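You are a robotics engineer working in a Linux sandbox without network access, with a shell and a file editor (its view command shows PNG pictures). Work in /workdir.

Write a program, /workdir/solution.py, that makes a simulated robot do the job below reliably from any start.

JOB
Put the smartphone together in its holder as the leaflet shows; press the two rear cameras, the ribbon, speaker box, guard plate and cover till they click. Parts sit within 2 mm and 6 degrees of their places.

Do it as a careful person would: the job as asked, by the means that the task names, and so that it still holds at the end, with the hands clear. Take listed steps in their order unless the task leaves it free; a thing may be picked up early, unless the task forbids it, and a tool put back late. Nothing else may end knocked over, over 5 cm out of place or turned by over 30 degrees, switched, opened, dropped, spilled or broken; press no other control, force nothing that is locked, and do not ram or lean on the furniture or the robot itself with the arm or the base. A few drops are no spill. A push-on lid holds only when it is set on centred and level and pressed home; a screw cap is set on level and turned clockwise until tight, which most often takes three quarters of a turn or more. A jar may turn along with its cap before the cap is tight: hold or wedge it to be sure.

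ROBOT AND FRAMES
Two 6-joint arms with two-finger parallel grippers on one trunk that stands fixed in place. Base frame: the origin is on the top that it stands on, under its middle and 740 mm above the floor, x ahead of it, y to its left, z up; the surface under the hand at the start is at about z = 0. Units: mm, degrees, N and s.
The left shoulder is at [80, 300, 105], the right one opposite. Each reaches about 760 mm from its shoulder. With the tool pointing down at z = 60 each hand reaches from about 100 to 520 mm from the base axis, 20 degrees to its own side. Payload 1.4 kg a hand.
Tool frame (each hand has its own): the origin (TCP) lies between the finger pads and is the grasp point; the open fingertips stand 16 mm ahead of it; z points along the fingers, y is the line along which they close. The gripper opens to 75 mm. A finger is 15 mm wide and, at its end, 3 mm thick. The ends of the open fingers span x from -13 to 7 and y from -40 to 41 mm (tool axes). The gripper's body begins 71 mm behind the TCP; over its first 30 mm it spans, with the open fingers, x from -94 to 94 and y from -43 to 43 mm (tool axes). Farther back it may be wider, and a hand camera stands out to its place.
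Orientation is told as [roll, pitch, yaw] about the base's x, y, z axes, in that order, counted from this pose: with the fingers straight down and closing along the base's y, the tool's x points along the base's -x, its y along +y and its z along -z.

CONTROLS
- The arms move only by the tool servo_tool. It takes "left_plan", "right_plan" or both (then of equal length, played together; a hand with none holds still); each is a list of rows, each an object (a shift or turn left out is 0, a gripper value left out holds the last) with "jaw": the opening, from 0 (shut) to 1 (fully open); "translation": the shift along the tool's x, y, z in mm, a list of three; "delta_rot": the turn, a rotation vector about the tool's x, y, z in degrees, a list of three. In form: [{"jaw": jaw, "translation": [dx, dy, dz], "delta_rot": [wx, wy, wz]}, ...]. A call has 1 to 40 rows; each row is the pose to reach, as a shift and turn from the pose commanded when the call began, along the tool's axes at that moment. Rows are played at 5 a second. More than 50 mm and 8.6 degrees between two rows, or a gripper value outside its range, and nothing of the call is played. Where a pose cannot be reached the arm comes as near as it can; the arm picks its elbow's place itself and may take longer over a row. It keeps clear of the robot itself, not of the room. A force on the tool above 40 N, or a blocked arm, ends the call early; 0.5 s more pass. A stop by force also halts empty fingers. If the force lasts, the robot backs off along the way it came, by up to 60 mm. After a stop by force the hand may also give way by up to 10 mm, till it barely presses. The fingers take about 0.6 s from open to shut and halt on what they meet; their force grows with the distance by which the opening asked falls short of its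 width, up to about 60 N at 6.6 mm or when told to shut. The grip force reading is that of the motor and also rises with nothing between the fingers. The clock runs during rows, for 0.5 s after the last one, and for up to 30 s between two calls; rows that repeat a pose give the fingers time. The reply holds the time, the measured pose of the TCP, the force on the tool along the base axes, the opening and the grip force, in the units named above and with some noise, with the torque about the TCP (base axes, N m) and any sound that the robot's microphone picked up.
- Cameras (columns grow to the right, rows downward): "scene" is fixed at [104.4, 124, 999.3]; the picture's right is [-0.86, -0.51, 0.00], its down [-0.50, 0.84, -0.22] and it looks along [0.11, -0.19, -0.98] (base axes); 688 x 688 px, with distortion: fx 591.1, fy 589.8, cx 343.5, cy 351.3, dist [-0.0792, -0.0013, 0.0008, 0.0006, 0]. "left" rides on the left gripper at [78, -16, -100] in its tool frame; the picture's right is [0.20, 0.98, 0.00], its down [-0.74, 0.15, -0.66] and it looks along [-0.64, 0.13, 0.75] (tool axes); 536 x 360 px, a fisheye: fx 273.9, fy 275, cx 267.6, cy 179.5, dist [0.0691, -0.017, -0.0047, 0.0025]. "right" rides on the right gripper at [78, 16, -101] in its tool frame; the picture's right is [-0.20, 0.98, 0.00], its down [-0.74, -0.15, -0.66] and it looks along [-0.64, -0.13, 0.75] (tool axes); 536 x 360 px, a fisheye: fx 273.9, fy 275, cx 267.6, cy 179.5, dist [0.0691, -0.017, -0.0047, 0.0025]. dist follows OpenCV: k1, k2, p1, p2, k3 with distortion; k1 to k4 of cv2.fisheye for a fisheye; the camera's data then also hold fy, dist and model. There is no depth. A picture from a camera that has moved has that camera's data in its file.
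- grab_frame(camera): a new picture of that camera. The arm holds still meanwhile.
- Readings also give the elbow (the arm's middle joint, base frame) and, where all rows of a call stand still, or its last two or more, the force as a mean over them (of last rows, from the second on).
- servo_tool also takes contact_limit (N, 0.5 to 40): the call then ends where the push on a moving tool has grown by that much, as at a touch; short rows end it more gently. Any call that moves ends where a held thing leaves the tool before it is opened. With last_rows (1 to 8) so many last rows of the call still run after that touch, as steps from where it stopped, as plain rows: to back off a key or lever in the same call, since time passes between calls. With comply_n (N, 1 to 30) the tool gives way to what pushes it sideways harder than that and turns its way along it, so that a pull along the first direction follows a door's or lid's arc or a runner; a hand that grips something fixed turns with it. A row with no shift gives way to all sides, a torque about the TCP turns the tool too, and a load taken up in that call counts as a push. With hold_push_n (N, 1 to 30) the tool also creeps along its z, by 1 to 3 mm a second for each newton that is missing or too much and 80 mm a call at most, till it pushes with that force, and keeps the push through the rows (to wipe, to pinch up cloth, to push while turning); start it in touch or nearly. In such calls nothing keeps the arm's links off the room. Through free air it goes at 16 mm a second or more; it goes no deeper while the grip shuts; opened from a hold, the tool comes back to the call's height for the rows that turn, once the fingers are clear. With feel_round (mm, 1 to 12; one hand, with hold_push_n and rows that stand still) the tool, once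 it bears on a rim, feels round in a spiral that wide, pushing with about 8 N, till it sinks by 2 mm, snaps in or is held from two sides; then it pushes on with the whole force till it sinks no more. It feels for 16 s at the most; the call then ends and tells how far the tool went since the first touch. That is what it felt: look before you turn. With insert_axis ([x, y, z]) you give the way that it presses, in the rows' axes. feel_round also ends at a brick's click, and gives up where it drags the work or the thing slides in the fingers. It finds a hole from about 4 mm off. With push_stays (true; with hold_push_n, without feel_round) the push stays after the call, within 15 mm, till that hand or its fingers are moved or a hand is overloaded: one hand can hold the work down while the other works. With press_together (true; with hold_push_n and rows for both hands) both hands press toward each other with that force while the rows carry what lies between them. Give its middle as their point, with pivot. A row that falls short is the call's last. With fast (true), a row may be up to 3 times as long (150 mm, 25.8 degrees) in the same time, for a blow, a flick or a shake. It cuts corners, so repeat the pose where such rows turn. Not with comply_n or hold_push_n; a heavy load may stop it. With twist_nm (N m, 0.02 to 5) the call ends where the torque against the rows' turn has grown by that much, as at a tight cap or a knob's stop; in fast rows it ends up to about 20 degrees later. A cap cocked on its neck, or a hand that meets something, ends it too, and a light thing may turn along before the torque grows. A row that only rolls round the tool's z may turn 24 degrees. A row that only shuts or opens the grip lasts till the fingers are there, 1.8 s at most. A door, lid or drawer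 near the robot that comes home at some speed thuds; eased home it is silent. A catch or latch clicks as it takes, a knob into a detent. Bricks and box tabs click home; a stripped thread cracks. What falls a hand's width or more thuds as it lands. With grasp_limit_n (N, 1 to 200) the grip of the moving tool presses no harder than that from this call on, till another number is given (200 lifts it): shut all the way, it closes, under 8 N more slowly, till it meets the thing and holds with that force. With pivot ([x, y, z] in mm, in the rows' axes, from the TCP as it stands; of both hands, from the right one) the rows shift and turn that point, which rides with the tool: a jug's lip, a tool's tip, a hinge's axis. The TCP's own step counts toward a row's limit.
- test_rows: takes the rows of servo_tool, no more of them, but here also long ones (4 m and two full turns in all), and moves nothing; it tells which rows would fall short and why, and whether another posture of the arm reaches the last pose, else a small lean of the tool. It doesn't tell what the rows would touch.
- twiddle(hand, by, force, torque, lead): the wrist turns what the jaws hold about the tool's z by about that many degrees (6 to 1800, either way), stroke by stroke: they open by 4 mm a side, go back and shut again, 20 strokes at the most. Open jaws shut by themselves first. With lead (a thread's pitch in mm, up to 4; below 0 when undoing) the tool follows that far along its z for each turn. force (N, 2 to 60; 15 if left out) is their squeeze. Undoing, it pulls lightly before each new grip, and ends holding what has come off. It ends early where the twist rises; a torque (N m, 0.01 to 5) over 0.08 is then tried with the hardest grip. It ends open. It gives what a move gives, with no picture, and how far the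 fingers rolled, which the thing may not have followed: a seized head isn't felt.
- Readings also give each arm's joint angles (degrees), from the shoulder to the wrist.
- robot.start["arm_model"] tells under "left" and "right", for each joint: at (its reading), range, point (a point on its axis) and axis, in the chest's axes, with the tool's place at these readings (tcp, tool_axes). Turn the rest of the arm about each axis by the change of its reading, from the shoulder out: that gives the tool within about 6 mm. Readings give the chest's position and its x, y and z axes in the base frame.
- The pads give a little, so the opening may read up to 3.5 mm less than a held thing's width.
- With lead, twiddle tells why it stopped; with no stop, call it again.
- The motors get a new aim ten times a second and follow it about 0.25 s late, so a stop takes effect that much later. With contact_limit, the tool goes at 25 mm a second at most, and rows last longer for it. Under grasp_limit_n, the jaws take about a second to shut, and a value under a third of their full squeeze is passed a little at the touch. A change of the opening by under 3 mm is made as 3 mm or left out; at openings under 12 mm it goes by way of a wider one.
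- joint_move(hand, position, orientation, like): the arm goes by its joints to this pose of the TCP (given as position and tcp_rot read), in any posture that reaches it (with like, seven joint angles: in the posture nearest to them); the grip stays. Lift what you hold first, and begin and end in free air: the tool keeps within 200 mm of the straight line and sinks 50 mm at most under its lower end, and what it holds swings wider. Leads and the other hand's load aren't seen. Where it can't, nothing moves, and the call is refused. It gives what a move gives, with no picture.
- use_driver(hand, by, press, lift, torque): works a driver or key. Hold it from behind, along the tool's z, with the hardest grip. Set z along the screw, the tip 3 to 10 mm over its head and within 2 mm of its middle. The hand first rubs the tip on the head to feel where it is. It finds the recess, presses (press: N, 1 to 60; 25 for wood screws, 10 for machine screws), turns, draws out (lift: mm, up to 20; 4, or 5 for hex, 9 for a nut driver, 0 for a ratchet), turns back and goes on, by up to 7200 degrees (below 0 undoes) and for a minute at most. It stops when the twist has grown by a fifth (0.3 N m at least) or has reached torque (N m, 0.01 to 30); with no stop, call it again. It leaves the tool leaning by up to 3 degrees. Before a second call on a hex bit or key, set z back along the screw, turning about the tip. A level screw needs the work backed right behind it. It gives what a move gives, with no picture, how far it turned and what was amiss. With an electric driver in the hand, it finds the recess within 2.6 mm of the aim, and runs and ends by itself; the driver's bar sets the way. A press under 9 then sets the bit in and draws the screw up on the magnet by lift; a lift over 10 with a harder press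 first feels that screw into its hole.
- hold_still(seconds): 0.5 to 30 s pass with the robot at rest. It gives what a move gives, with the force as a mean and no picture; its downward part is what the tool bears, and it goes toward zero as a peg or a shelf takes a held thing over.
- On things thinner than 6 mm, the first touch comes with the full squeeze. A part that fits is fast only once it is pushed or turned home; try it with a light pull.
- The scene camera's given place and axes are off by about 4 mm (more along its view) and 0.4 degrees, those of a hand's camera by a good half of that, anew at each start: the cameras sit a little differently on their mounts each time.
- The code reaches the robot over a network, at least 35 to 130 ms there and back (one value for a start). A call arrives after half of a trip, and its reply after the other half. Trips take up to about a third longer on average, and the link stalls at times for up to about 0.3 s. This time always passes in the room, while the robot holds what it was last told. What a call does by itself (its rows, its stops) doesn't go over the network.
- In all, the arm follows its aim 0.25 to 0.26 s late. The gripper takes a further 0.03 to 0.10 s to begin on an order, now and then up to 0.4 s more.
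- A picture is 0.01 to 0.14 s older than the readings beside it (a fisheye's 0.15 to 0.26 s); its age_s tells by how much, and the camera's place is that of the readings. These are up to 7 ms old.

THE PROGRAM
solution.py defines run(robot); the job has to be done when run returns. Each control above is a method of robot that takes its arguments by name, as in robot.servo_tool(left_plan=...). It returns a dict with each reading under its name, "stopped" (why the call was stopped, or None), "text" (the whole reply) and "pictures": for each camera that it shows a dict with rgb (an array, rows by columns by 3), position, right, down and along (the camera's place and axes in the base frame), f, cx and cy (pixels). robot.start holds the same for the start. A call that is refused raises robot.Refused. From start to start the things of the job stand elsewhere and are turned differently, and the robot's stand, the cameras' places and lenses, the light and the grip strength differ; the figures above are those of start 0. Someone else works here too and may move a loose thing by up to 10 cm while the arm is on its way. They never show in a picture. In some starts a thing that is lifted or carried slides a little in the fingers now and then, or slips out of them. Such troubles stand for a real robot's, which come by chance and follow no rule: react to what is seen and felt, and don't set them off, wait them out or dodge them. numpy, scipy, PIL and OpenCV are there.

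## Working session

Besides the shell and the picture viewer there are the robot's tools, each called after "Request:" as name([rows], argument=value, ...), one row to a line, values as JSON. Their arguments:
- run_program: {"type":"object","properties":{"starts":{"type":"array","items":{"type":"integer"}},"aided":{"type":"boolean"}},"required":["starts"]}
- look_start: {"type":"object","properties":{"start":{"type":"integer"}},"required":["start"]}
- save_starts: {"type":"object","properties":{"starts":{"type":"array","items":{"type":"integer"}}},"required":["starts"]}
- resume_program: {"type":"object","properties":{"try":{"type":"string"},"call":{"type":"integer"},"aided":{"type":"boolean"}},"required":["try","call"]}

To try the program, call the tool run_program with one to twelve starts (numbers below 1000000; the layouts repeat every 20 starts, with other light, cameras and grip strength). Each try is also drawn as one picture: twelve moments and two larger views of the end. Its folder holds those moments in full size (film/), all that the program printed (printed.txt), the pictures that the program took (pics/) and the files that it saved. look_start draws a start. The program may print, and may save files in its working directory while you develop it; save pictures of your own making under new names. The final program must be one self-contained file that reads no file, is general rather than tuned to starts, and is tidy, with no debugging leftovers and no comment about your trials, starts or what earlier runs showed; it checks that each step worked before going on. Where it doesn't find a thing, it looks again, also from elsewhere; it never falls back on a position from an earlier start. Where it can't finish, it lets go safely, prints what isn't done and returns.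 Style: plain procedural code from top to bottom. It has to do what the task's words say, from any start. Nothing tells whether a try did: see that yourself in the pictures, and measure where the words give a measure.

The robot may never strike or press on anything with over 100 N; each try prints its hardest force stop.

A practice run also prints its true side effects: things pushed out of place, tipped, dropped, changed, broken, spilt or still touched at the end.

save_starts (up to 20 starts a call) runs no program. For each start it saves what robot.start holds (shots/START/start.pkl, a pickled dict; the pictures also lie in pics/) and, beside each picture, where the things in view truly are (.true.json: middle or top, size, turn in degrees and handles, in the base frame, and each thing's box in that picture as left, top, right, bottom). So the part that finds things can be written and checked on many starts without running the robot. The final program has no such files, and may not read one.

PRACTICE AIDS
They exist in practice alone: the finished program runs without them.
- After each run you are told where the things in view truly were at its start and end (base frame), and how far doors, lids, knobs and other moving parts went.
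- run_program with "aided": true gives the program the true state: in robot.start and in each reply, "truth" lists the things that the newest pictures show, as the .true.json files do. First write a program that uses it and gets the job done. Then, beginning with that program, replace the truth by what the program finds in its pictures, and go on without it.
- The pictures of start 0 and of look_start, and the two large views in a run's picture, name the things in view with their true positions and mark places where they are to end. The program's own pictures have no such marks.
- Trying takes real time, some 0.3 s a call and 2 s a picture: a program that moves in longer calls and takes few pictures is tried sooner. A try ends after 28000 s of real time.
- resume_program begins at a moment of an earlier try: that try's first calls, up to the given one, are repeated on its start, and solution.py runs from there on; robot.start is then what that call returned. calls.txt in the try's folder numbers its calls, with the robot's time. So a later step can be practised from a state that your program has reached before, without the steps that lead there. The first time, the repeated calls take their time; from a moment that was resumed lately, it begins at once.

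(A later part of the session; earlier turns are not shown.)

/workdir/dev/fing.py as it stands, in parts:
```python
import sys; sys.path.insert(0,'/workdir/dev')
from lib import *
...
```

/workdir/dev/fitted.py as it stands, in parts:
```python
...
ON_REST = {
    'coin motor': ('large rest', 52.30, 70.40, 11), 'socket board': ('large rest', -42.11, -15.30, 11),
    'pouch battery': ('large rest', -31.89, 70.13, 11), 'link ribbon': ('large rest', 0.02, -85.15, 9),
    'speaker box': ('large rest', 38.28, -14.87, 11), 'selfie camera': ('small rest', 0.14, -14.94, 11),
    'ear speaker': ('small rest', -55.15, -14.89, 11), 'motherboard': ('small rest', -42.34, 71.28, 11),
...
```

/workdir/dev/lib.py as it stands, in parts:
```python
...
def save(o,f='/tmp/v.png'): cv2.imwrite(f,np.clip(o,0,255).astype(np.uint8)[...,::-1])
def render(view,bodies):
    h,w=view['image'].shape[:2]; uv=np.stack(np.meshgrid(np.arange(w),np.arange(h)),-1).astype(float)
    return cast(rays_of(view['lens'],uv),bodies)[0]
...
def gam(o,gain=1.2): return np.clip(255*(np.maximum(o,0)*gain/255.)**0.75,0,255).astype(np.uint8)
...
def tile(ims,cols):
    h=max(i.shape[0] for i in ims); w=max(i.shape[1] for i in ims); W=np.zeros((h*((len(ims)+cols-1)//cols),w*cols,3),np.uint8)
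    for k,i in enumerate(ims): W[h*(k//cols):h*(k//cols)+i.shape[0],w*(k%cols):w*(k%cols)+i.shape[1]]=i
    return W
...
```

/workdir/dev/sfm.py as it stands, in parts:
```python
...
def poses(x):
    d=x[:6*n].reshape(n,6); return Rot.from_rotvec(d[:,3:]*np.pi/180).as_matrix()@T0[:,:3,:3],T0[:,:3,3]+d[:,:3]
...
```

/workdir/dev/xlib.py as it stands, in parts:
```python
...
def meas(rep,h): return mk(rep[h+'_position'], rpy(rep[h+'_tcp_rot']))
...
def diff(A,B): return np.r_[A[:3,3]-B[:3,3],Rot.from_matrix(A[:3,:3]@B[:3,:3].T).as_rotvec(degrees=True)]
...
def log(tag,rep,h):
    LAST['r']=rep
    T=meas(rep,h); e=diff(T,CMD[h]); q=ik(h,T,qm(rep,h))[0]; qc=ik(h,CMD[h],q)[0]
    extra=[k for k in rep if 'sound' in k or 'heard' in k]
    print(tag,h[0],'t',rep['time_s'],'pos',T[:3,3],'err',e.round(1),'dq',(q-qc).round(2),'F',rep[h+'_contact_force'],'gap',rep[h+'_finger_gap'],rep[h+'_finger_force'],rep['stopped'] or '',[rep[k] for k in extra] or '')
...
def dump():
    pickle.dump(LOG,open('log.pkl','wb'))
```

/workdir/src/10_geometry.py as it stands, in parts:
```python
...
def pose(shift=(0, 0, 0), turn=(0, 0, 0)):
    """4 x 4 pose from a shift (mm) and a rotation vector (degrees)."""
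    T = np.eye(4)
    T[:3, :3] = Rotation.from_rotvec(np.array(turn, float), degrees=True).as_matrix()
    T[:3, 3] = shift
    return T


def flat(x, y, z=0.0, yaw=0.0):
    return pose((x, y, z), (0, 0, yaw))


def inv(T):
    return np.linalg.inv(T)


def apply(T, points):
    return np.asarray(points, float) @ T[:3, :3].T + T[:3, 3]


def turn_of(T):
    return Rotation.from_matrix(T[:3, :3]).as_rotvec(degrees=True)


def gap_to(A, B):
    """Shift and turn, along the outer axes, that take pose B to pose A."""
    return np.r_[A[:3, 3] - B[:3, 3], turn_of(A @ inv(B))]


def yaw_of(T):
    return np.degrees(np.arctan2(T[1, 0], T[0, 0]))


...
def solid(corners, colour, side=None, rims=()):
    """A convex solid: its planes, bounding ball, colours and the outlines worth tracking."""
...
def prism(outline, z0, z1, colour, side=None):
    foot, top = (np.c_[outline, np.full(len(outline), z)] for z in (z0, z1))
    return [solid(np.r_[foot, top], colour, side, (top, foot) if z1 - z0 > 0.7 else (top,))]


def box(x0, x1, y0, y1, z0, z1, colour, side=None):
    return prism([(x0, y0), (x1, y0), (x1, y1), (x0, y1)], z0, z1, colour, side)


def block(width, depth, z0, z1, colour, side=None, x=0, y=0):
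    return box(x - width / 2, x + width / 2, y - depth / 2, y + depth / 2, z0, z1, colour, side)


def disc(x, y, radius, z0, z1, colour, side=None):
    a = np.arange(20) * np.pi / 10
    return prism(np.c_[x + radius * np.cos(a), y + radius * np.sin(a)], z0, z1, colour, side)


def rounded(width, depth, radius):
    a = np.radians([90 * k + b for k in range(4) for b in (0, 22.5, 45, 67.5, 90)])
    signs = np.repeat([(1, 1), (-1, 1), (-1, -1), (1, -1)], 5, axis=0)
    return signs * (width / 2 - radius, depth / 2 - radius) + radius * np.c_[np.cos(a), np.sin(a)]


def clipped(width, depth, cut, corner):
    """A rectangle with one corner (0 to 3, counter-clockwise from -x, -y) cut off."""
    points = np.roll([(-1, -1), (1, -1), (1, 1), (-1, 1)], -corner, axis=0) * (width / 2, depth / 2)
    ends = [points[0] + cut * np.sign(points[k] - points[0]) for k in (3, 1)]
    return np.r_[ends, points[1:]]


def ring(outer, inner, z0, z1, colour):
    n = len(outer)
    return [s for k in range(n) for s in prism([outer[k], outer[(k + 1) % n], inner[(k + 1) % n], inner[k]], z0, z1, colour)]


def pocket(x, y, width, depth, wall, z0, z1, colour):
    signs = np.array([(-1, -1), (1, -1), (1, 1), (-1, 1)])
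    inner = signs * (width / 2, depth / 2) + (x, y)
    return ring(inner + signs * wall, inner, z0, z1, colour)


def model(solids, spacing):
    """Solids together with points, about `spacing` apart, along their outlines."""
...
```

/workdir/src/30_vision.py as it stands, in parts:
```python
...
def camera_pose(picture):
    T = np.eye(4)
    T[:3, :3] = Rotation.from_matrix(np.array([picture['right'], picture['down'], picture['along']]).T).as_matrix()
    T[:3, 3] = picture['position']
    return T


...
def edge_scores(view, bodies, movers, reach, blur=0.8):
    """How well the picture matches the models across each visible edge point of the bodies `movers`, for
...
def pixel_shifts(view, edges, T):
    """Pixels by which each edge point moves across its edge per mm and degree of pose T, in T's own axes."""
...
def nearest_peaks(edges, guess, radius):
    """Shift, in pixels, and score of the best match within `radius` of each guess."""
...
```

View /tmp/v.png

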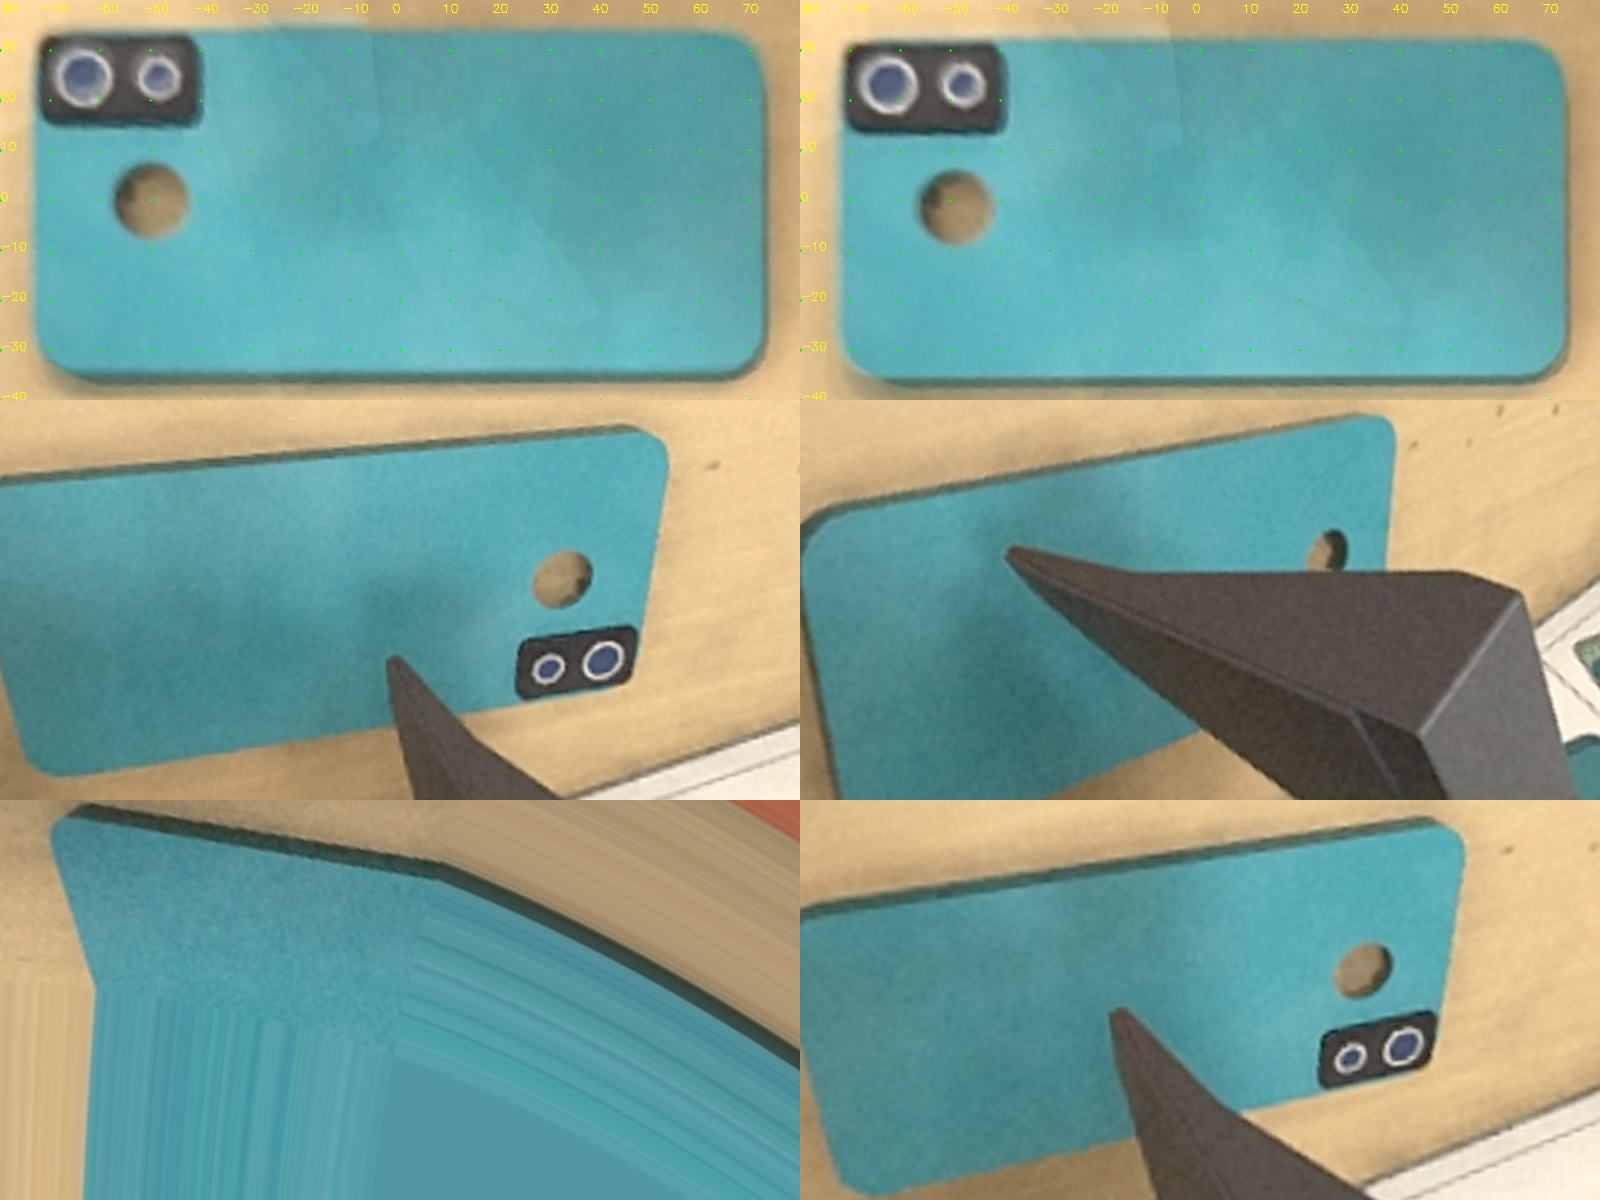

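View /tmp/w.png

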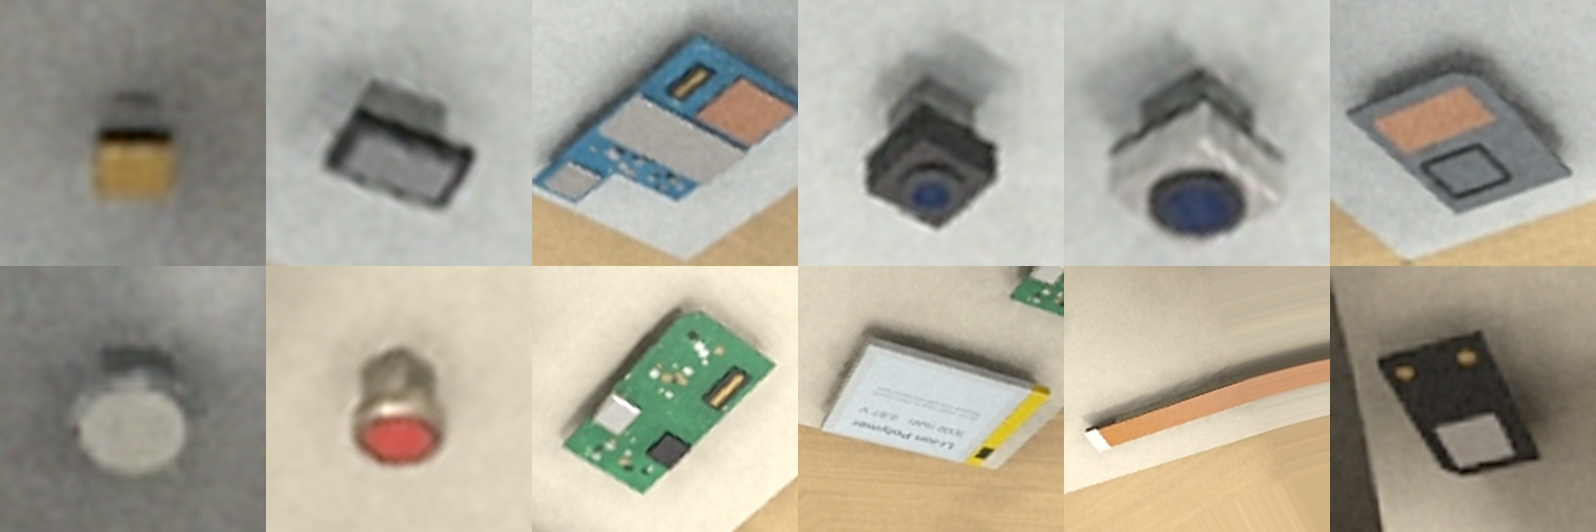

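```bash
cd /workdir; cat > src/20_models.py <<'E'
# ---------------------------------------------------------------- the things of the job
# All in mm. The holder and the rests have their origin on the table, parts under their middle; x runs from the
# phone's top to its bottom end.

WOOD, RED, BLUE, GREY, BLACK = (175, 135, 85), (175, 75, 50), (55, 78, 108), (155, 152, 150), (38, 37, 36)
STEEL, GOLD, COPPER, SLATE, TEAL = (175, 172, 168), (190, 150, 65), (185, 125, 90), (92, 94, 96), (45, 125, 135)
GREEN, NAVY, LENS, PALE, CREAM = (45, 110, 65), (45, 95, 125), (45, 52, 85), (165, 167, 163), (185, 172, 148)
TAPE, WHITE, RUBBER = (75, 73, 70), (205, 203, 192), (48, 46, 44)
FLOOR = 11

SHAPES = {
    'holder': model(
        block(220.0, 150.0, 0, 1.3, RED) + block(183.2, 89.4, 1, 8.2, BLUE, BLUE)
        + [s for x in (-1, 1) for y in (-1, 1) for s in disc(85.0 * x, 38.0 * y, 3.0, 8, 9.6, STEEL)]
        + [s for x in (-1, 1) for y in (-1, 1) for s in block(24, 7, 8, 11.5, BLUE, BLUE, x=50 * x, y=36.9 * y)]
        + [s for x in (-1, 1) for s in block(7, 44, 8, 11.5, BLUE, BLUE, x=75.9 * x)], 5),
    'frame': model(
        prism(rounded(143, 65, 9), 9, FLOOR, GREY)
        + ring(rounded(144.0, 66.0, 8.1), rounded(140.2, 62.2, 6.4), 9, 15.0, BLACK)
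        + [s for y in (-1, 1) for s in block(55.0, 10.0, FLOOR, FLOOR + 1 / 10, TAPE, x=9.4, y=14.0 * y)]
        + box(-27.0, -25.8, -32, 32, FLOOR, 13.5, BLACK) + box(44.4, 45.7, -32, 32, FLOOR, 13.5, BLACK)
        + box(-26, 45, 28.6, 32, FLOOR, 13.6, GREY) + box(-26, 45, -32, -28.6, FLOOR, 13.6, GREY)
        + box(45, 71, 16.6, 17.8, FLOOR, 13.2, BLACK)
        + prism([(-71, -15.6), (-71, -27), (-66, -32), (-59.6, -32), (-59.6, -15.6)], FLOOR, 13.2, BLACK)
        + [s for y in (-20.0, -27.0) for s in disc(-65.0, y, 1.8, 13, 14.3, GOLD)]
        + pocket(-62.3, 23.0, 13.9, 13.9, 0.7, FLOOR, 12.3, BLACK) + pocket(-47.6, 23.1, 11.0, 11.0, 0.7, FLOOR, 12.3, BLACK)
        + pocket(-64.8, 8.5, 9.0, 9.0, 0.7, FLOOR, 12.3, BLACK) + pocket(-64.8, -6.9, 9.0, 15.0, 0.7, FLOOR, 12.3, BLACK)
        + pocket(58.0, 24.4, 11.0, 11.0, 0.7, FLOOR, 12.3, BLACK), 2.5),
    'small rest': model(block(170.0, 230.0, 0, 3.0, PALE), 5),
    'large rest': model(block(170.0, 230.0, 0, 3.0, CREAM), 5),
    'coin motor': model(disc(0, 0, 5.0, 0, 2.6, (150, 135, 110)) + disc(0, 0, 4.2, 2, 2.8, (175, 55, 45)), 1),
    'selfie camera': model(block(8.0, 8.0, 0, 2.3, BLACK) + block(7.9, 7.9, 2, 2.7, GOLD), 1),
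    'ear speaker': model(block(7.9, 13.9, 0, 2.4, BLACK) + block(6.0, 11.6, 2, 2.8, (115, 115, 118)), 1),
    'socket board': model(
        prism(clipped(23.5, 47.0, 3.1, 1), 0, 0.6, GREEN)
        + box(-11.3, -4.0, 4.4, 12.5, 0, 2.2, BLACK) + box(4.5, 12.0, 3.1, 11.4, 0, 2.8, STEEL)
        + block(4.5, 10.3, 0, 1.7, BLACK, x=-7.1, y=-12.7) + block(1.3, 9.4, 1, 1.8, GOLD, x=-7.1, y=-12.7), 2),
    'motherboard': model(
        block(31.7, 46.0, 0, 0.6, NAVY, y=-7.7) + box(2.7, 15.8, 15, 30.8, 0, 0.6, NAVY)
        + box(-15.3, 15.4, -10.8, 4.2, 0, 2.3, STEEL) + box(4.7, 13.9, 17.1, 28.4, 0, 2.3, STEEL)
        + box(-13.9, 2.2, -28.0, -12.5, 0, 2.3, COPPER)
        + block(4.4, 10.4, 0, 1.7, BLACK, x=9.3, y=-20.0) + block(1.3, 9.4, 1, 1.8, GOLD, x=9.3, y=-20.0), 2),
    'small camera': model(
        block(10.0, 10.0, 0, 4.8, BLACK) + disc(0, 0, 3.2, 4, 6.3, BLACK) + disc(0, 0, 2.2, 6, 6.5, LENS), 1),
    'large camera': model(
        block(13.1, 13.1, 0, 6.2, STEEL) + disc(0, 0, 5.0, 5, 7.0, BLACK) + disc(0, 0, 4.0, 6, 7.2, LENS), 1),
    'pouch battery': model(
        block(68.8, 55.8, 0, 3.7, (175, 180, 180)) + box(-34.5, -26.8, -28.0, 28.0, 0, 3.9, (200, 170, 35))
        + box(-33.8, -28.9, 12.7, 21.2, 3, 4.1, BLACK), 3),
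    'link ribbon': model(
        block(80, 10.1, 1, 1.8, (180, 115, 60))
        + [s for x in (-1, 1) for s in block(5.8, 11.2, 0, 2.2, WHITE, BLACK, x=42.6 * x)], 2),
    'guard plate': model(
        prism(clipped(31.9, 45.6, 4.4, 0), 0, 0.8, SLATE)
        + box(-11.1, 12.1, -18.2, -5.0, 0, 1.0, COPPER) + pocket(4.0, 8.0, 14.2, 14.2, 0.8, 0, 2.2, BLACK), 2),
    'speaker box': model(
        prism(clipped(23.5, 42.8, 4.5, 2), 0, 1.6, (48, 47, 45)) + box(-6.6, 7.5, 1.9, 17.0, 1, 2.0, STEEL)
        + [s for x in (-1, 1) for s in disc(7.0 * x, -17.1, 1.6, 1, 2.0, GOLD)], 2),
    'finger reader': model(disc(0, 0, 6.3, 0, 2.1, (140, 138, 132)) + disc(0, 0, 5.8, 1, 2.4, WHITE), 1),
    'rear cover': model(
        prism(rounded(147.0, 69.0, 9.5), 0, 4.8, TEAL, (28, 62, 62)) + disc(-49.7, 0, 7.5, 4, 4.9, (150, 135, 110))
        + prism(rounded(32.0, 17.5, 3.5) + (-55.5, 23.2), 4, 8.0, BLACK)
        + disc(-62.3, 23.1, 6.0, 7, 8.4, STEEL) + disc(-62.3, 23.1, 4.6, 7, 8.6, LENS)
        + disc(-47.6, 23.1, 4.5, 7, 8.4, STEEL) + disc(-47.6, 23.1, 3.2, 7, 8.6, LENS), 3),
}
ON_REST = {
    'coin motor': ('large rest', 52.3, 70.4, 11), 'socket board': ('large rest', -42.1, -15.3, 11),
    'pouch battery': ('large rest', -31.9, 70.1, 11), 'link ribbon': ('large rest', 0.0, -85.1, 9),
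    'speaker box': ('large rest', 38.3, -14.9, 11), 'selfie camera': ('small rest', 0.1, -14.9, 11),
    'ear speaker': ('small rest', -55.1, -14.9, 11), 'motherboard': ('small rest', -42.3, 71.3, 11),
    'small camera': ('small rest', 35.3, -80.1, 11), 'large camera': ('small rest', -40.0, -80.2, 11),
    'guard plate': ('small rest', 38.2, 68.4, 11), 'finger reader': ('small rest', 55.3, -15.0, 11),
}
E
cat > dev/ba.py <<'E'
"""Bundle adjustment of the float literals of the model source.
views: dict(view, C, keys, extra=[(model, pose in camera)]); poses: key -> [name, T (relative to parent), spread(6), parent or None]"""
import sys; sys.path.insert(0,'/workdir/dev')
from lib import *
import lib, ast
from scipy import sparse
def literals(src):
    out=[]
    for n in ast.walk(ast.parse(src)):
        if isinstance(n,ast.Constant) and isinstance(n.value,float): out.append((n.lineno-1,n.col_offset,n.end_col_offset,n.value))
    return sorted(out)
def subst(src,lits,vals,fmt=repr):
    lines=src.split('\n')
    for (l,a,b,_),v in reversed(list(zip(lits,vals))): lines[l]=lines[l][:a]+fmt(float(v))+lines[l][b:]
    return '\n'.join(lines)
GEO=open('/workdir/src/10_geometry.py').read()
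def build(src,light=False):
    ns={}; exec(GEO,ns)
    if light:
        ns['solid']=lambda c,col,side=None,rims=(): dict(rims=rims if len(rims)!=1 else (rims[0],np.array(c)[:len(rims[0])])); ns['model']=lambda s,sp: dict(solids=s)
    exec(src,ns); return ns
def pts(ns,name,edge):
    S=ns['SHAPES'][name]['solids']; out=[]
    for k,lv,j,t in edge:
        r=S[int(k)]['rims'][int(lv)]; j=int(j); out.append(r[j]+(r[(j+1)%len(r)]-r[j])*t)
    return np.array(out)
def world(poses,k):
    name,T,_,par=poses[k]; return T if par is None else world(poses,par)@T
def adjust(views,poses,src,iters=3,sigma=0.5,free=lambda line:True):
    lits=literals(src); v0=np.array([l[3] for l in lits]); v=v0.copy(); n=len(v); keys=list(poses); lines=src.split('\n')
    sg=np.array([sigma if free(lines[l[0]]) else 1e-4 for l in lits]); tot=np.zeros(6*len(keys))
    for it in range(iters):
        ns=build(subst(src,lits,v)); M=ns['SHAPES']; base=build(subst(src,lits,v),True)
        used={p[0] for p in poses.values()}
        P0={m:pts(base,m,M[m]['edge']) for m in used}; D={m:np.zeros((n,)+P0[m].shape) for m in used}
        for a in range(n):
            if sg[a]<1e-3: continue
            w=v.copy(); w[a]+=0.01; q=build(subst(src,lits,w),True)
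            for m in used:
                if any((r1!=r0).any() for s0,s1 in zip(base['SHAPES'][m]['solids'],q['SHAPES'][m]['solids']) for r0,r1 in zip(s0['rims'],s1['rims'])): D[m][a]=(pts(q,m,M[m]['edge'])-P0[m])/0.01
        rows=[];rhs=[];W=[]; N=n+6*len(views)+6*len(keys); shares=[]
        for i,vw in enumerate(views):
            b=[(M[poses[k][0]],inv(vw['C'])@world(poses,k)) for k in vw['keys']]
            e=edge_scores(vw['view'],b+vw.get('extra',[]),range(len(b)),3.5)
            if e is None: continue
            sh,sc=nearest_peaks(e,np.zeros(len(e['X'])),2.5 if it==0 else 1.5); shares.append(np.mean((sc>.6)&(abs(sh)<.5)))
            G=pixel_shifts(vw['view'],e,np.eye(4)); A=np.zeros((len(sh),N)); A[:,n+6*i:n+6*i+6]=-G
            for bi,k in enumerate(vw['keys']):
                m=e['source'][:,0]==bi
                if not m.any(): continue
                A[m,:n]=np.einsum('pc,apc->pa',G[m,:3]@b[bi][1][:3,:3],D[poses[k][0]][:,e['source'][m,1]])
                while k is not None:
                    c=n+6*len(views)+6*keys.index(k)
                    A[m,c:c+6]=pixel_shifts(vw['view'],{x:e[x][m] for x in ('X','at','across')},inv(vw['C'])@world(poses,k)); k=poses[k][3]
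            rows.append(sparse.csr_matrix(A)); rhs.append(sh); W.append(sc**3)
        A=sparse.vstack(rows); r=np.concatenate(rhs); W=np.concatenate(W); x=np.zeros(N)
        pr=np.r_[sg,np.tile([10,10,10,5,5,5],len(views)),np.concatenate([np.maximum(poses[k][2],1e-4) for k in keys])]**-2.
        for _ in range(6):
            w=W/(1+((r-A@x)/0.35)**2)/0.5**2
            H=(A.T@sparse.diags(w)@A).toarray()+np.diag(pr); x=np.linalg.solve(H,A.T@(w*r)-pr*np.r_[v-v0,np.zeros(6*len(views)),tot])
        print('iter',it,'share',np.mean(shares).round(2),'mad',np.median(abs(r-A@x)[W>.2]).round(3),len(r))
        v=v+x[:n]; tot=tot+x[n+6*len(views):]
        for i,vw in enumerate(views): d=x[n+6*i:n+6*i+6]; vw['C']=vw['C']@pose(d[:3],d[3:])
        for i,k in enumerate(keys):
            d=x[n+6*len(views)+6*i:][:6]; poses[k][1]=poses[k][1]@pose(d[:3],d[3:])
    return subst(src,lits,v,lambda x:f'{x:.2f}')
E
cat > /tmp/a.py <<'E'
import sys; sys.path.insert(0,'/workdir/dev')
from ba import *
V,P0=pickle.load(open('dev/ba.pkl','rb'))[:2]
P={k:[k,P0[k][1],[0]*6,None] for k in ('holder','small rest','large rest')}
P['frame']=['frame',np.eye(4),[.3,.3,0,0,0,.2],'holder']
P['rear cover']=['rear cover',flat(436,-27,0,-97),[1,1,0,0,0,1],None]
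for n,(r,*p) in ON_REST.items(): P[n]=[n,flat(*p),[.2,.2,0,0,0,.3],r]
for v in V:
    v['keys']=list(v['keys'])+(['frame','rear cover'] if 'holder' in v['keys'] else [])
src=open('src/20_models.py').read()
out=adjust(V,P,src,4,free=lambda l:"rest'," not in l)
open('/tmp/fitted.py','w').write(out); print(out[out.index('SHAPES'):out.index('ON_REST')])
for k in P: print(k,P[k][1][:3,3],round(yaw_of(P[k][1]),2))
pickle.dump((V,P),open('/tmp/ba2.pkl','wb'))
E
time python /tmp/a.py
```

```text
iter 0 share 0.77 mad 0.125 47730
iter 1 share 0.83 mad 0.12 48061
iter 2 share 0.84 mad 0.121 48580
iter 3 share 0.83 mad 0.122 47990
SHAPES = {
    'holder': model(
        block(220.00, 150.11, 0, 1.16, RED) + block(183.82, 89.77, 1, 7.72, BLUE, BLUE)
        + [s for x in (-1, 1) for y in (-1, 1) for s in disc(85.04 * x, 38.12 * y, 2.97, 8, 9.49, STEEL)]
        + [s for x in (-1, 1) for y in (-1, 1) for s in block(24, 7, 8, 10.88, BLUE, BLUE, x=50 * x, y=37.06 * y)]
        + [s for x in (-1, 1) for s in block(7, 44, 8, 11.23, BLUE, BLUE, x=76.06 * x)], 5),
    'frame': model(
        prism(rounded(143, 65, 9), 9, FLOOR, GREY)
        + ring(rounded(144.42, 66.08, 8.12), rounded(140.40, 62.12, 6.43), 9, 14.69, BLACK)
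        + [s for y in (-1, 1) for s in block(54.97, 9.95, FLOOR, FLOOR + 1 / 10, TAPE, x=9.52, y=13.99 * y)]
        + box(-26.88, -25.70, -32, 32, FLOOR, 13.48, BLACK) + box(44.59, 45.81, -32, 32, FLOOR, 13.43, BLACK)
        + box(-26, 45, 28.66, 32, FLOOR, 13.55, GREY) + box(-26, 45, -32, -28.63, FLOOR, 13.70, GREY)
        + box(45, 71, 16.63, 17.93, FLOOR, 13.18, BLACK)
        + prism([(-71, -14.93), (-71, -27), (-66, -32), (-59.53, -32), (-59.51, -14.62)], FLOOR, 12.65, BLACK)
        + [s for y in (-20.00, -27.03) for s in disc(-65.05, y, 1.77, 13, 14.22, GOLD)]
        + pocket(-62.26, 23.06, 13.73, 14.04, 0.39, FLOOR, 12.15, BLACK) + pocket(-47.54, 23.27, 11.00, 11.15, 0.66, FLOOR, 12.22, BLACK)
        + pocket(-64.76, 8.55, 8.88, 9.19, 0.57, FLOOR, 12.03, BLACK) + pocket(-64.75, -6.77, 8.94, 15.02, 0.47, FLOOR, 11.90, BLACK)
        + pocket(58.13, 24.50, 11.24, 10.65, 0.55, FLOOR, 12.19, BLACK), 2.50),
    'small rest': model(block(169.78, 230.03, 0, 3.13, PALE), 5),
    'large rest': model(block(170.05, 230.37, 0, 2.90, CREAM), 5),
    'coin motor': model(disc(0, 0, 4.90, 0, 2.27, (150, 135, 110)) + disc(0, 0, 4.60, 2, 2.36, (175, 55, 45)), 1),
    'selfie camera': model(block(7.97, 7.85, 0, 2.03, BLACK) + block(7.96, 7.99, 2, 2.50, GOLD), 1),
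    'ear speaker': model(block(7.82, 13.70, 0, 2.21, BLACK) + block(6.26, 11.67, 2, 3.00, (115, 115, 118)), 1),
    'socket board': model(
        prism(clipped(23.69, 47.24, 3.11, 1), 0, 0.21, GREEN)
        + box(-11.33, -4.01, 4.37, 12.52, 0, 2.10, BLACK) + box(4.46, 12.35, 3.07, 11.39, 0, 2.51, STEEL)
        + block(4.40, 10.06, 0, 1.63, BLACK, x=-7.08, y=-12.83) + block(1.24, 9.40, 1, 1.72, GOLD, x=-7.06, y=-12.70), 2),
    'motherboard': model(
        block(31.79, 46.12, 0, 0.15, NAVY, y=-7.74) + box(2.77, 15.80, 15, 30.98, 0, 0.08, NAVY)
        + box(-15.32, 15.62, -10.91, 4.20, 0, 2.30, STEEL) + box(4.80, 13.98, 17.06, 28.37, 0, 2.14, STEEL)
        + box(-13.91, 2.18, -28.07, -12.51, 0, 2.21, COPPER)
        + block(4.30, 10.29, 0, 1.84, BLACK, x=9.30, y=-19.98) + block(1.30, 9.40, 1, 1.84, GOLD, x=9.29, y=-20.00), 2),
    'small camera': model(
        block(9.95, 9.88, 0, 4.78, BLACK) + disc(0, 0, 2.79, 4, 6.66, BLACK) + disc(0, 0, 2.20, 6, 7.26, LENS), 1),
    'large camera': model(
        block(13.29, 13.19, 0, 6.31, STEEL) + disc(0, 0, 5.09, 5, 6.88, BLACK) + disc(0, 0, 4.60, 6, 7.08, LENS), 1),
    'pouch battery': model(
        block(68.95, 55.83, 0, 3.62, (175, 180, 180)) + box(-34.34, -26.80, -27.89, 27.99, 0, 3.64, (200, 170, 35))
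        + box(-33.73, -28.79, 12.69, 21.26, 3, 4.06, BLACK), 3),
    'link ribbon': model(
        block(80, 10.16, 1, 1.97, (180, 115, 60))
        + [s for x in (-1, 1) for s in block(5.86, 11.40, 0, 1.72, WHITE, BLACK, x=42.72 * x)], 2),
    'guard plate': model(
        prism(clipped(31.93, 45.88, 4.38, 0), 0, 0.73, SLATE)
        + box(-11.11, 12.14, -18.20, -4.96, 0, 1.30, COPPER) + pocket(4.01, 7.96, 14.40, 14.35, 0.68, 0, 2.50, BLACK), 2),
    'speaker box': model(
        prism(clipped(23.60, 42.93, 4.53, 2), 0, 1.27, (48, 47, 45)) + box(-6.64, 7.54, 1.90, 17.08, 1, 2.02, STEEL)
        + [s for x in (-1, 1) for s in disc(7.03 * x, -17.12, 1.56, 1, 2.02, GOLD)], 2),
    'finger reader': model(disc(0, 0, 6.13, 0, 2.00, (140, 138, 132)) + disc(0, 0, 5.78, 1, 2.27, WHITE), 1),
    'rear cover': model(
        prism(rounded(146.71, 68.68, 9.24), 0, 6.60, TEAL, (28, 62, 62)) + disc(-49.70, 0, 7.50, 4, 4.90, (150, 135, 110))
        + prism(rounded(31.72, 17.48, 3.42) + (-55.69, 23.34), 4, 8.19, BLACK)
        + disc(-62.41, 23.33, 5.42, 7, 8.71, STEEL) + disc(-62.38, 23.30, 4.48, 7, 8.68, LENS)
        + disc(-47.62, 23.33, 4.51, 7, 8.66, STEEL) + disc(-47.60, 23.10, 3.20, 7, 8.60, LENS), 3),
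}

holder [293. -40.   0.] -90.0
small rest [307.85 221.24  -0.  ] -88.01
large rest [ 346.86 -300.82   -0.  ] -107.0
frame [-0.18 -0.26  0.  ] 0.0
rear cover [435.74 -26.66  -0.  ] -96.72
coin motor [52.36 70.46 11.  ] -0.0
socket board [-42.12 -15.32  11.  ] -0.07
pouch battery [-31.99  70.17  11.  ] 0.05
link ribbon [  0.05 -85.23   9.  ] 0.06
speaker box [ 38.34 -14.89  11.  ] -0.0
selfie camera [  0.13 -14.95  11.  ] -0.04
ear speaker [-55.13 -14.9   11.  ] 0.07
motherboard [-42.35  71.28  11.  ] 0.08
small camera [ 35.25 -80.13  11.  ] -0.03
large camera [-39.98 -80.19  11.  ] -0.12
guard plate [38.18 68.39 11.  ] -0.01
finger reader [ 55.27 -15.03  11.  ] 0.0
real	0m20.963s
user	0m25.156s
sys	0m0.695s
```

```bash
cd /workdir; python - <<'E'
s=open('src/20_models.py').read()
rep=[("block(220.0, 150.0, 0, 1.3, RED) + block(183.2, 89.4, 1, 8.2, BLUE, BLUE)","block(220.0, 150.0, 0, 1.2, RED) + block(183.8, 89.8, 1, 7.8, BLUE, BLUE)"),
("block(24, 7, 8, 11.5, BLUE, BLUE, x=50 * x, y=36.9 * y)","block(24, 7, 7, 11.0, BLUE, BLUE, x=50 * x, y=37.0 * y)"),("block(7, 44, 8, 11.5, BLUE, BLUE, x=75.9 * x)","block(7, 44, 7, 11.0, BLUE, BLUE, x=76.0 * x)"),
("ring(rounded(144.0, 66.0, 8.1), rounded(140.2, 62.2, 6.4), 9, 15.0, BLACK)","ring(rounded(144.3, 66.1, 8.1), rounded(140.4, 62.1, 6.4), 9, 14.8, BLACK)"),
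("x=9.4, y=14.0 * y","x=9.5, y=14.0 * y"),("box(-27.0, -25.8,","box(-26.9, -25.7,"),("box(44.4, 45.7,","box(44.6, 45.8,"),("16.6, 17.8, FLOOR","16.6, 17.9, FLOOR"),
("prism([(-71, -15.6), (-71, -27), (-66, -32), (-59.6, -32), (-59.6, -15.6)], FLOOR, 13.2, BLACK)","prism([(-71, -15), (-71, -27), (-66, -32), (-59.5, -32), (-59.5, -15)], FLOOR, 12.8, BLACK)"),
("pocket(-62.3, 23.0, 13.9, 13.9, 0.7, FLOOR, 12.3, BLACK) + pocket(-47.6, 23.1, 11.0, 11.0, 0.7, FLOOR, 12.3, BLACK)","pocket(-62.3, 23.2, 14.0, 14.0, 0.6, FLOOR, 12.2, BLACK) + pocket(-47.5, 23.2, 11.0, 11.0, 0.6, FLOOR, 12.2, BLACK)"),
("pocket(-64.8, 8.5, 9.0, 9.0, 0.7, FLOOR, 12.3, BLACK) + pocket(-64.8, -6.9, 9.0, 15.0, 0.7, FLOOR, 12.3, BLACK)","pocket(-64.8, 8.5, 9.0, 9.0, 0.6, FLOOR, 12.2, BLACK) + pocket(-64.8, -6.8, 9.0, 15.0, 0.6, FLOOR, 12.2, BLACK)"),
("pocket(58.0, 24.4, 11.0, 11.0, 0.7, FLOOR, 12.3, BLACK)","pocket(58.1, 24.5, 11.0, 11.0, 0.6, FLOOR, 12.2, BLACK)"),
("prism(rounded(147.0, 69.0, 9.5), 0, 4.8, TEAL, (28, 62, 62)) + disc(-49.7, 0, 7.5, 4, 4.9,","prism(rounded(146.8, 68.8, 9.3), 0, 6.6, TEAL, (28, 62, 62)) + disc(-50.0, 0, 7.5, 6, 6.7,"),
("(-55.5, 23.2), 4, 8.0, BLACK","(-55.6, 23.3), 6, 8.2, BLACK"),("disc(-62.3, 23.1, 6.0, 7, 8.4, STEEL) + disc(-62.3, 23.1, 4.6, 7, 8.6, LENS)","disc(-62.4, 23.3, 5.5, 8, 8.6, STEEL) + disc(-62.4, 23.3, 4.5, 8, 8.7, LENS)"),
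("disc(-47.6, 23.1, 4.5, 7, 8.4, STEEL) + disc(-47.6, 23.1, 3.2, 7, 8.6, LENS)","disc(-47.6, 23.3, 4.4, 8, 8.6, STEEL) + disc(-47.6, 23.3, 3.2, 8, 8.7, LENS)"),
("disc(0, 0, 5.0, 0, 2.6, (150, 135, 110)) + disc(0, 0, 4.2, 2, 2.8,","disc(0, 0, 5.0, 0, 2.5, (150, 135, 110)) + disc(0, 0, 4.3, 2, 2.6,"),
]
for a,b in rep:
    assert a in s,a
    s=s.replace(a,b)
s=s.rstrip('\n')+'''

# A finger's cross-sections: z, then x of its far and near side, how far its far side stands back, and its thickness.
FINGER_CUTS = ((15.0, -3.8, 6.5, 0, 2.7), (10.1, -9.5, 6.5, 0, 3.7), (-12.0, -29.4, 6.5, 0.9, 7.5),
               (-50, -60.7, 6.6, 2.8, 23.2), (-72, -60.7, 6.6, 2.8, 34))
TIP = FINGER_CUTS[0][0]


def finger(side):
    cuts = [np.array([(far, side * back, z), (near, 0, z), (near, side * thick, z), (far, side * (back + 1.5), z)])
            for z, far, near, back, thick in FINGER_CUTS]
    return model([solid(np.r_[a, b], RUBBER, RUBBER, (np.r_[a[:2], b[1::-1]], np.r_[a[2:], b[:1:-1]]) if a[0, 2] > -40 else ())
                  for a, b in zip(cuts, cuts[1:])], 1.5)


FINGERS = {side: finger(side) for side in (-1, 1)}
PALM = model(box(-60, 16, -75, 75, -130, -58, RUBBER, RUBBER), 50)


'''
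open('src/20_models.py','w').write(s)
g=open('src/10_geometry.py').read()
g=g.replace("T[:3, :3] = Rotation.from_rotvec(np.array(turn, float), degrees=True).as_matrix()","T[:3, :3] = cv2.Rodrigues(np.radians(np.array(turn, float)))[0]")
g=g.replace("return Rotation.from_matrix(T[:3, :3]).as_rotvec(degrees=True)","return np.degrees(cv2.Rodrigues(T[:3, :3].copy())[0].ravel())")
open('src/10_geometry.py','w').write(g)
E
cat > /tmp/a.py <<'E'
import sys; sys.path.insert(0,'/workdir/dev')
from lib import *
from xlib import meas
L=pickle.load(open('runs/006_start11/log.pkl','rb'))
def hand(M,g): return [(FINGERS[s],inv(M)@pose((0,s*g/2,0))) for s in (-1,1)]+[(PALM,inv(M))]
R={'left':[],'right':[]}; D={'left':[],'right':[]}; ims=[]
for i,l in enumerate(L):
    h=l['cam']; M=inv(meas(l['rep'],h))@camera_pose(l['pic']); D[h].append(np.r_[M[:3,3],turn_of(M)])
    v=dict(lens=l['pic'],image=l['pic']['rgb'].astype(np.float32),free=np.ones((360,536),np.uint8))
    b,sh=fit(v,hand(M,75),[0,1],np.array([3,3,3,.25,.25,.25]),20,pivot=inv(M))
    M2=inv(b[0][1]@pose((0,37.5,0))); R[h].append(np.r_[apply(M@inv(M2),(0,0,15)),sh])
    if i in (3,45): ims.append(np.where((np.abs(np.diff(render(v,b),axis=0,append=0)).sum(2,keepdims=True)+np.abs(np.diff(render(v,b),axis=1,append=0)).sum(2,keepdims=True))>5,(0,255,0),gam(v['image'])))
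for h in R: print(h,np.mean(R[h],0),np.std(R[h],0),'| given',np.mean(D[h],0),np.std(D[h],0))
save(tile(ims,2))
E
time python /tmp/a.py
```

```text
left [-1.12 -1.36 19.34  0.93] [0.22 0.17 0.21 0.06] | given [  77.97  -16.3  -101.01  -34.28  -27.95   74.77] [0.24 0.24 0.22 0.07 0.08 0.05]
right [-5.69 -1.21 17.59  0.95] [0.47 0.49 0.15 0.05] | given [  78.17   15.69 -100.7   -29.41  -36.25   96.88] [0.46 0.43 0.17 0.07 0.07 0.05]
real	0m3.836s
user	0m7.158s
sys	0m0.155s
```

View /tmp/v.png

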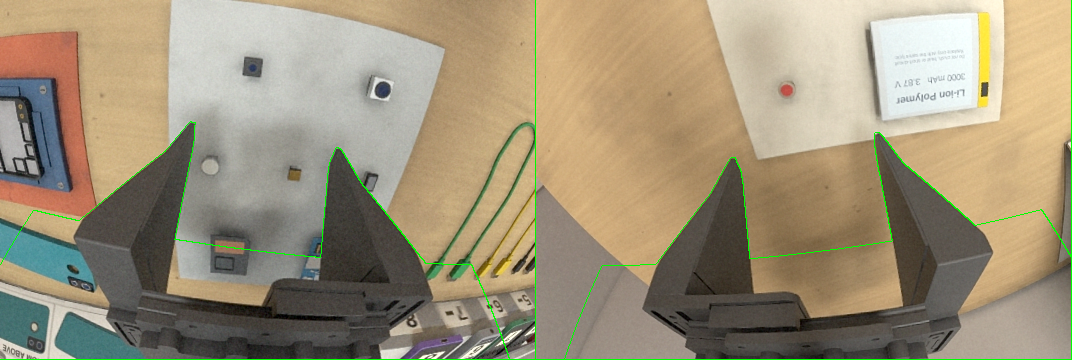

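```bash
cd /workdir; sed -i 's/PALM = model(box(-60, 16, -75, 75, -130, -58, RUBBER, RUBBER), 50)/PALM = model(box(-30, 18, -62, 62, -130, -64, RUBBER, RUBBER), 50)/' src/20_models.py; cat > /tmp/a.py <<'E'
import sys; sys.path.insert(0,'/workdir/dev')
from lib import *
from xlib import meas
L=pickle.load(open('runs/006_start11/log.pkl','rb'))
M0={'left':pose((78.18,-16.16,-100.92),(-34.33,-27.98,74.69)),'right':pose((78.1,16.24,-100.66),(-29.5,-36.26,96.82))}
for i,l in enumerate(L[37:62]):
    h=l['cam']; print(i,gap_to(camera_pose(l['pic'])@inv(M0[h]),meas(l['rep'],h)),l['pic']['age_s'])
print(L[40]['rep'])
E
python /tmp/a.py; cat dev/e2.py dev/e3.py; ls runs/004_start11 runs/005_start11; ls runs/004_start11/pics | wc -l;  ls runs/005_start11/pics | wc -l
```

```text
0 [-0.25 -0.68 -0.03 -0.05  0.14 -0.14] 0.214
1 [-0.36 -0.77  0.01 -0.06  0.07 -0.1 ] 0.223
2 [ 0.15 -0.67 -0.17 -0.02  0.12 -0.13] 0.222
3 [-0.28 -0.81  0.01 -0.03  0.14 -0.05] 0.208
4 [-0.42 -1.16  0.04  0.03  0.13 -0.07] 0.217
5 [-0.04 -0.77  0.07 -0.03  0.05 -0.1 ] 0.205
6 [-0.31 -0.86 -0.01 -0.02  0.11 -0.  ] 0.204
7 [-0.21 -0.94 -0.08 -0.01  0.14 -0.01] 0.223
8 [-0.68 -0.86 -0.2   0.04  0.08 -0.09] 0.221
9 [-0.11 -0.72 -0.23 -0.    0.08 -0.11] 0.21
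10 [-0.43 -1.13  0.03 -0.06  0.09 -0.04] 0.208
11 [-0.11 -1.06  0.38 -0.02  0.07 -0.06] 0.223
12 [ 0.04 -1.11 -0.18 -0.02  0.07 -0.04] 0.212
13 [-0.13 -0.78 -0.04 -0.08  0.08 -0.09] 0.221
14 [-0.29 -1.14 -0.05 -0.04  0.09 -0.1 ] 0.211
15 [-0.56 -0.8  -0.1  -0.    0.1  -0.08] 0.225
16 [-0.45 -0.5   0.07  0.03  0.11 -0.08] 0.233
17 [-0.25 -0.78  0.01  0.01  0.14 -0.02] 0.232
18 [-0.44 -0.83 -0.08 -0.02  0.12 -0.04] 0.204
19 [-0.25 -1.22 -0.29 -0.04  0.09 -0.11] 0.215
20 [-0.1  -0.98 -0.04 -0.02  0.1  -0.13] 0.213
21 [-0.64 -1.07 -0.2  -0.04  0.1  -0.1 ] 0.211
22 [-0.27 -0.71  0.23 -0.04  0.1  -0.08] 0.22
23 [ 0.12 -0.95 -0.08 -0.04  0.08 -0.06] 0.235
24 [-0.47 -0.99  0.17 -0.04  0.13 -0.08] 0.223
{'stopped': None, 'text': "time_s: 103.6\nleft_position: [299.0, 331.6, 129.8]\nleft_tcp_rot: [0.4, -0.5, 0.6]\nleft_contact_force: [-4.1, -0.6, -1.9]\nleft_mean force: [-4.1, -0.86, -2.38]\nleft_torque: [0.07, -0.06, 0.06]\nleft_finger_gap: 75.0\nleft_finger_force: 0.0\nleft_joint angles: [-6.3, 2.2, 0.0, 101.2, 76.1, 90.3, -5.7]\nleft_elbow: [90.1, 303.1, 368.9]\nright_position: [368.6, -261.8, 51.1]\nright_tcp_rot: [-0.4, 9.3, -1.0]\nright_contact_force: [-7.4, -1.7, -1.9]\nright_mean force: [-5.55, -1.28, -1.15]\nright_torque: [-0.09, -0.09, -0.07]\nright_finger_gap: 75.0\nright_finger_force: 0.1\nright_joint angles: [5.7, 28.7, 0.0, 87.7, 72.9, 89.3, 6.7]\nright_elbow: [205.8, -285.0, 337.1]\nright joints allow a turn about the tool's z of: [110.0, -130.0]\nchest position: [-0.1, 0.1, 105.1]\nchest axes: [[1.0, 0.0, 0.0], [0.0, 1.0, 0.0], [0.0, 0.0, 1.0]]", 'time_s': 103.6, 'left_position': [299.0, 331.6, 129.8], 'left_tcp_rot': [0.4, -0.5, 0.6], 'left_contact_force': [-4.1, -0.6, -1.9], 'left_mean force': [-4.1, -0.86, -2.38], 'left_torque': [0.07, -0.06, 0.06], 'left_finger_gap':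 75.0, 'left_finger_force': 0.0, 'left_joint angles': [-6.3, 2.2, 0.0, 101.2, 76.1, 90.3, -5.7], 'left_elbow': [90.1, 303.1, 368.9], 'right_position': [368.6, -261.8, 51.1], 'right_tcp_rot': [-0.4, 9.3, -1.0], 'right_contact_force': [-7.4, -1.7, -1.9], 'right_mean force': [-5.55, -1.28, -1.15], 'right_torque': [-0.09, -0.09, -0.07], 'right_finger_gap': 75.0, 'right_finger_force': 0.1, 'right_joint angles': [5.7, 28.7, 0.0, 87.7, 72.9, 89.3, 6.7], 'right_elbow': [205.8, -285.0, 337.1], "right joints allow a turn about the tool's z of": [110.0, -130.0], 'chest position': [-0.1, 0.1, 105.1], 'chest axes': [[1.0, 0.0, 0.0], [0.0, 1.0, 0.0], [0.0, 0.0, 1.0]]}
def run(robot):
    init(robot)
    goto(robot,'right',[300,-380,160],rpy([0,0,0]))
    goto(robot,'left',[330,200,130],rpy([0,0,0]))
    R=rpy([0,0,0]); P=np.array([300,0,55.])
    goto(robot,'left',P+[0,0,30],R)
    goto(robot,'left',P,R,hold=3)
    q0=ik('left',CMD['left'],qm(LAST['r'],'left'))[0]
    for j in range(6):
        s=[0.25,0.3,0.3,0.6,0.6,0.6][j]
        for k in [1,2,3,4,5,6,5,4,3,2,1,0,-1,-2,-3,-4,-5,-6,-4,-2,0]:
            q=q0.copy(); q[j]+=s*k
            T=fk('left',q)[0]
            play(robot,'left',[T,T],tag=f'j{j} {s*k:.2f}')
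            if k in (6,3,0,-3,-6): snap(robot,'left',f'j{j}')
    r=robot.hold_still(seconds=5); log('still',r,'left')
    A=np.array([1.2,1.5,1.5,2.5,2.5,2.5])
    for n in (6,10,16):
      for sg in (1,-1):
        Ts=[fk('left',q0+sg*A*(-1)**k*(1-k/n))[0] for k in range(n+1)]
        play(robot,'left',Ts+Ts[-1:],tag=f'dither {n} {sg}'); snap(robot,'left','dither')
        Ts=[fk('left',q0+sg*A*(-1)**k*(1-k/n))[0] for k in range(n+1) for _ in (0,1)]
        play(robot,'left',Ts,tag=f'dither2 {n} {sg}'); snap(robot,'left','dither')
    dump()
def run(robot):
    init(robot); rng=np.random.default_rng(0)
    goto(robot,'right',[300,-380,160],rpy([0,0,0]))
    goto(robot,'left',[330,200,130],rpy([0,0,0]))
    R=rpy([0,0,0]); P=np.array([300,0,60.])
    goto(robot,'left',P+[0,0,30],R)
    goto(robot,'left',P,R,hold=3)
    q0=ik('left',CMD['left'],qm(LAST['r'],'left'))[0]
    F=lambda q: fk('left',q)[0]
    S=np.array([1,1,-1,1,1,1.])
    d=np.array([0.36,1.5,0.6,0.55,0.6,0.6])
    for name,back,n in (('appA',0.8,1),('appB',1.5,2),('appC',1.5,5)):
        for t in range(7):
            q=q0+rng.uniform(-.3,.3,6)
            qb=q-S*(d+back); qf=q+S*d
            Ts=[F(qb)]*3+[F(qb+(qf-qb)*k/n) for k in range(1,n+1)]+[F(qf)]*2
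            Ts=line(CMD['left'],Ts[0])[:-1]+Ts
            play(robot,'left',Ts,tag=name)
    A=np.array([0.7,2.2,1.3,1.2,1.1,1.1])*S
    for name,n,rep,lo in (('ditA',8,1,0),('ditB',20,1,0.2),('ditC',12,2,0.2),('ditD',34,1,0.3)):
        for t in range(7):
            q=q0+rng.uniform(-.5,.5,6)
            g=1.4 if rep==1 else 1
            Ts=[F(q+g*A*(-1)**k*(1-(1-lo)*k/n)) for k in range(n) for _ in range(rep)]+[F(q)]
            Ts=line(CMD['left'],Ts[0])[:-1]+Ts
            try: play(robot,'left',Ts,tag=name)
            except robot.Refused as e: print(e)
            if name=='ditB': snap(robot,'left','dither')
    dump()
runs/004_start11:
calls.txt
film
film.png
pics
printed.txt
solution.py

runs/005_start11:
calls.txt
film
film.png
log.pkl
pics
printed.txt
solution.py
90
20
```

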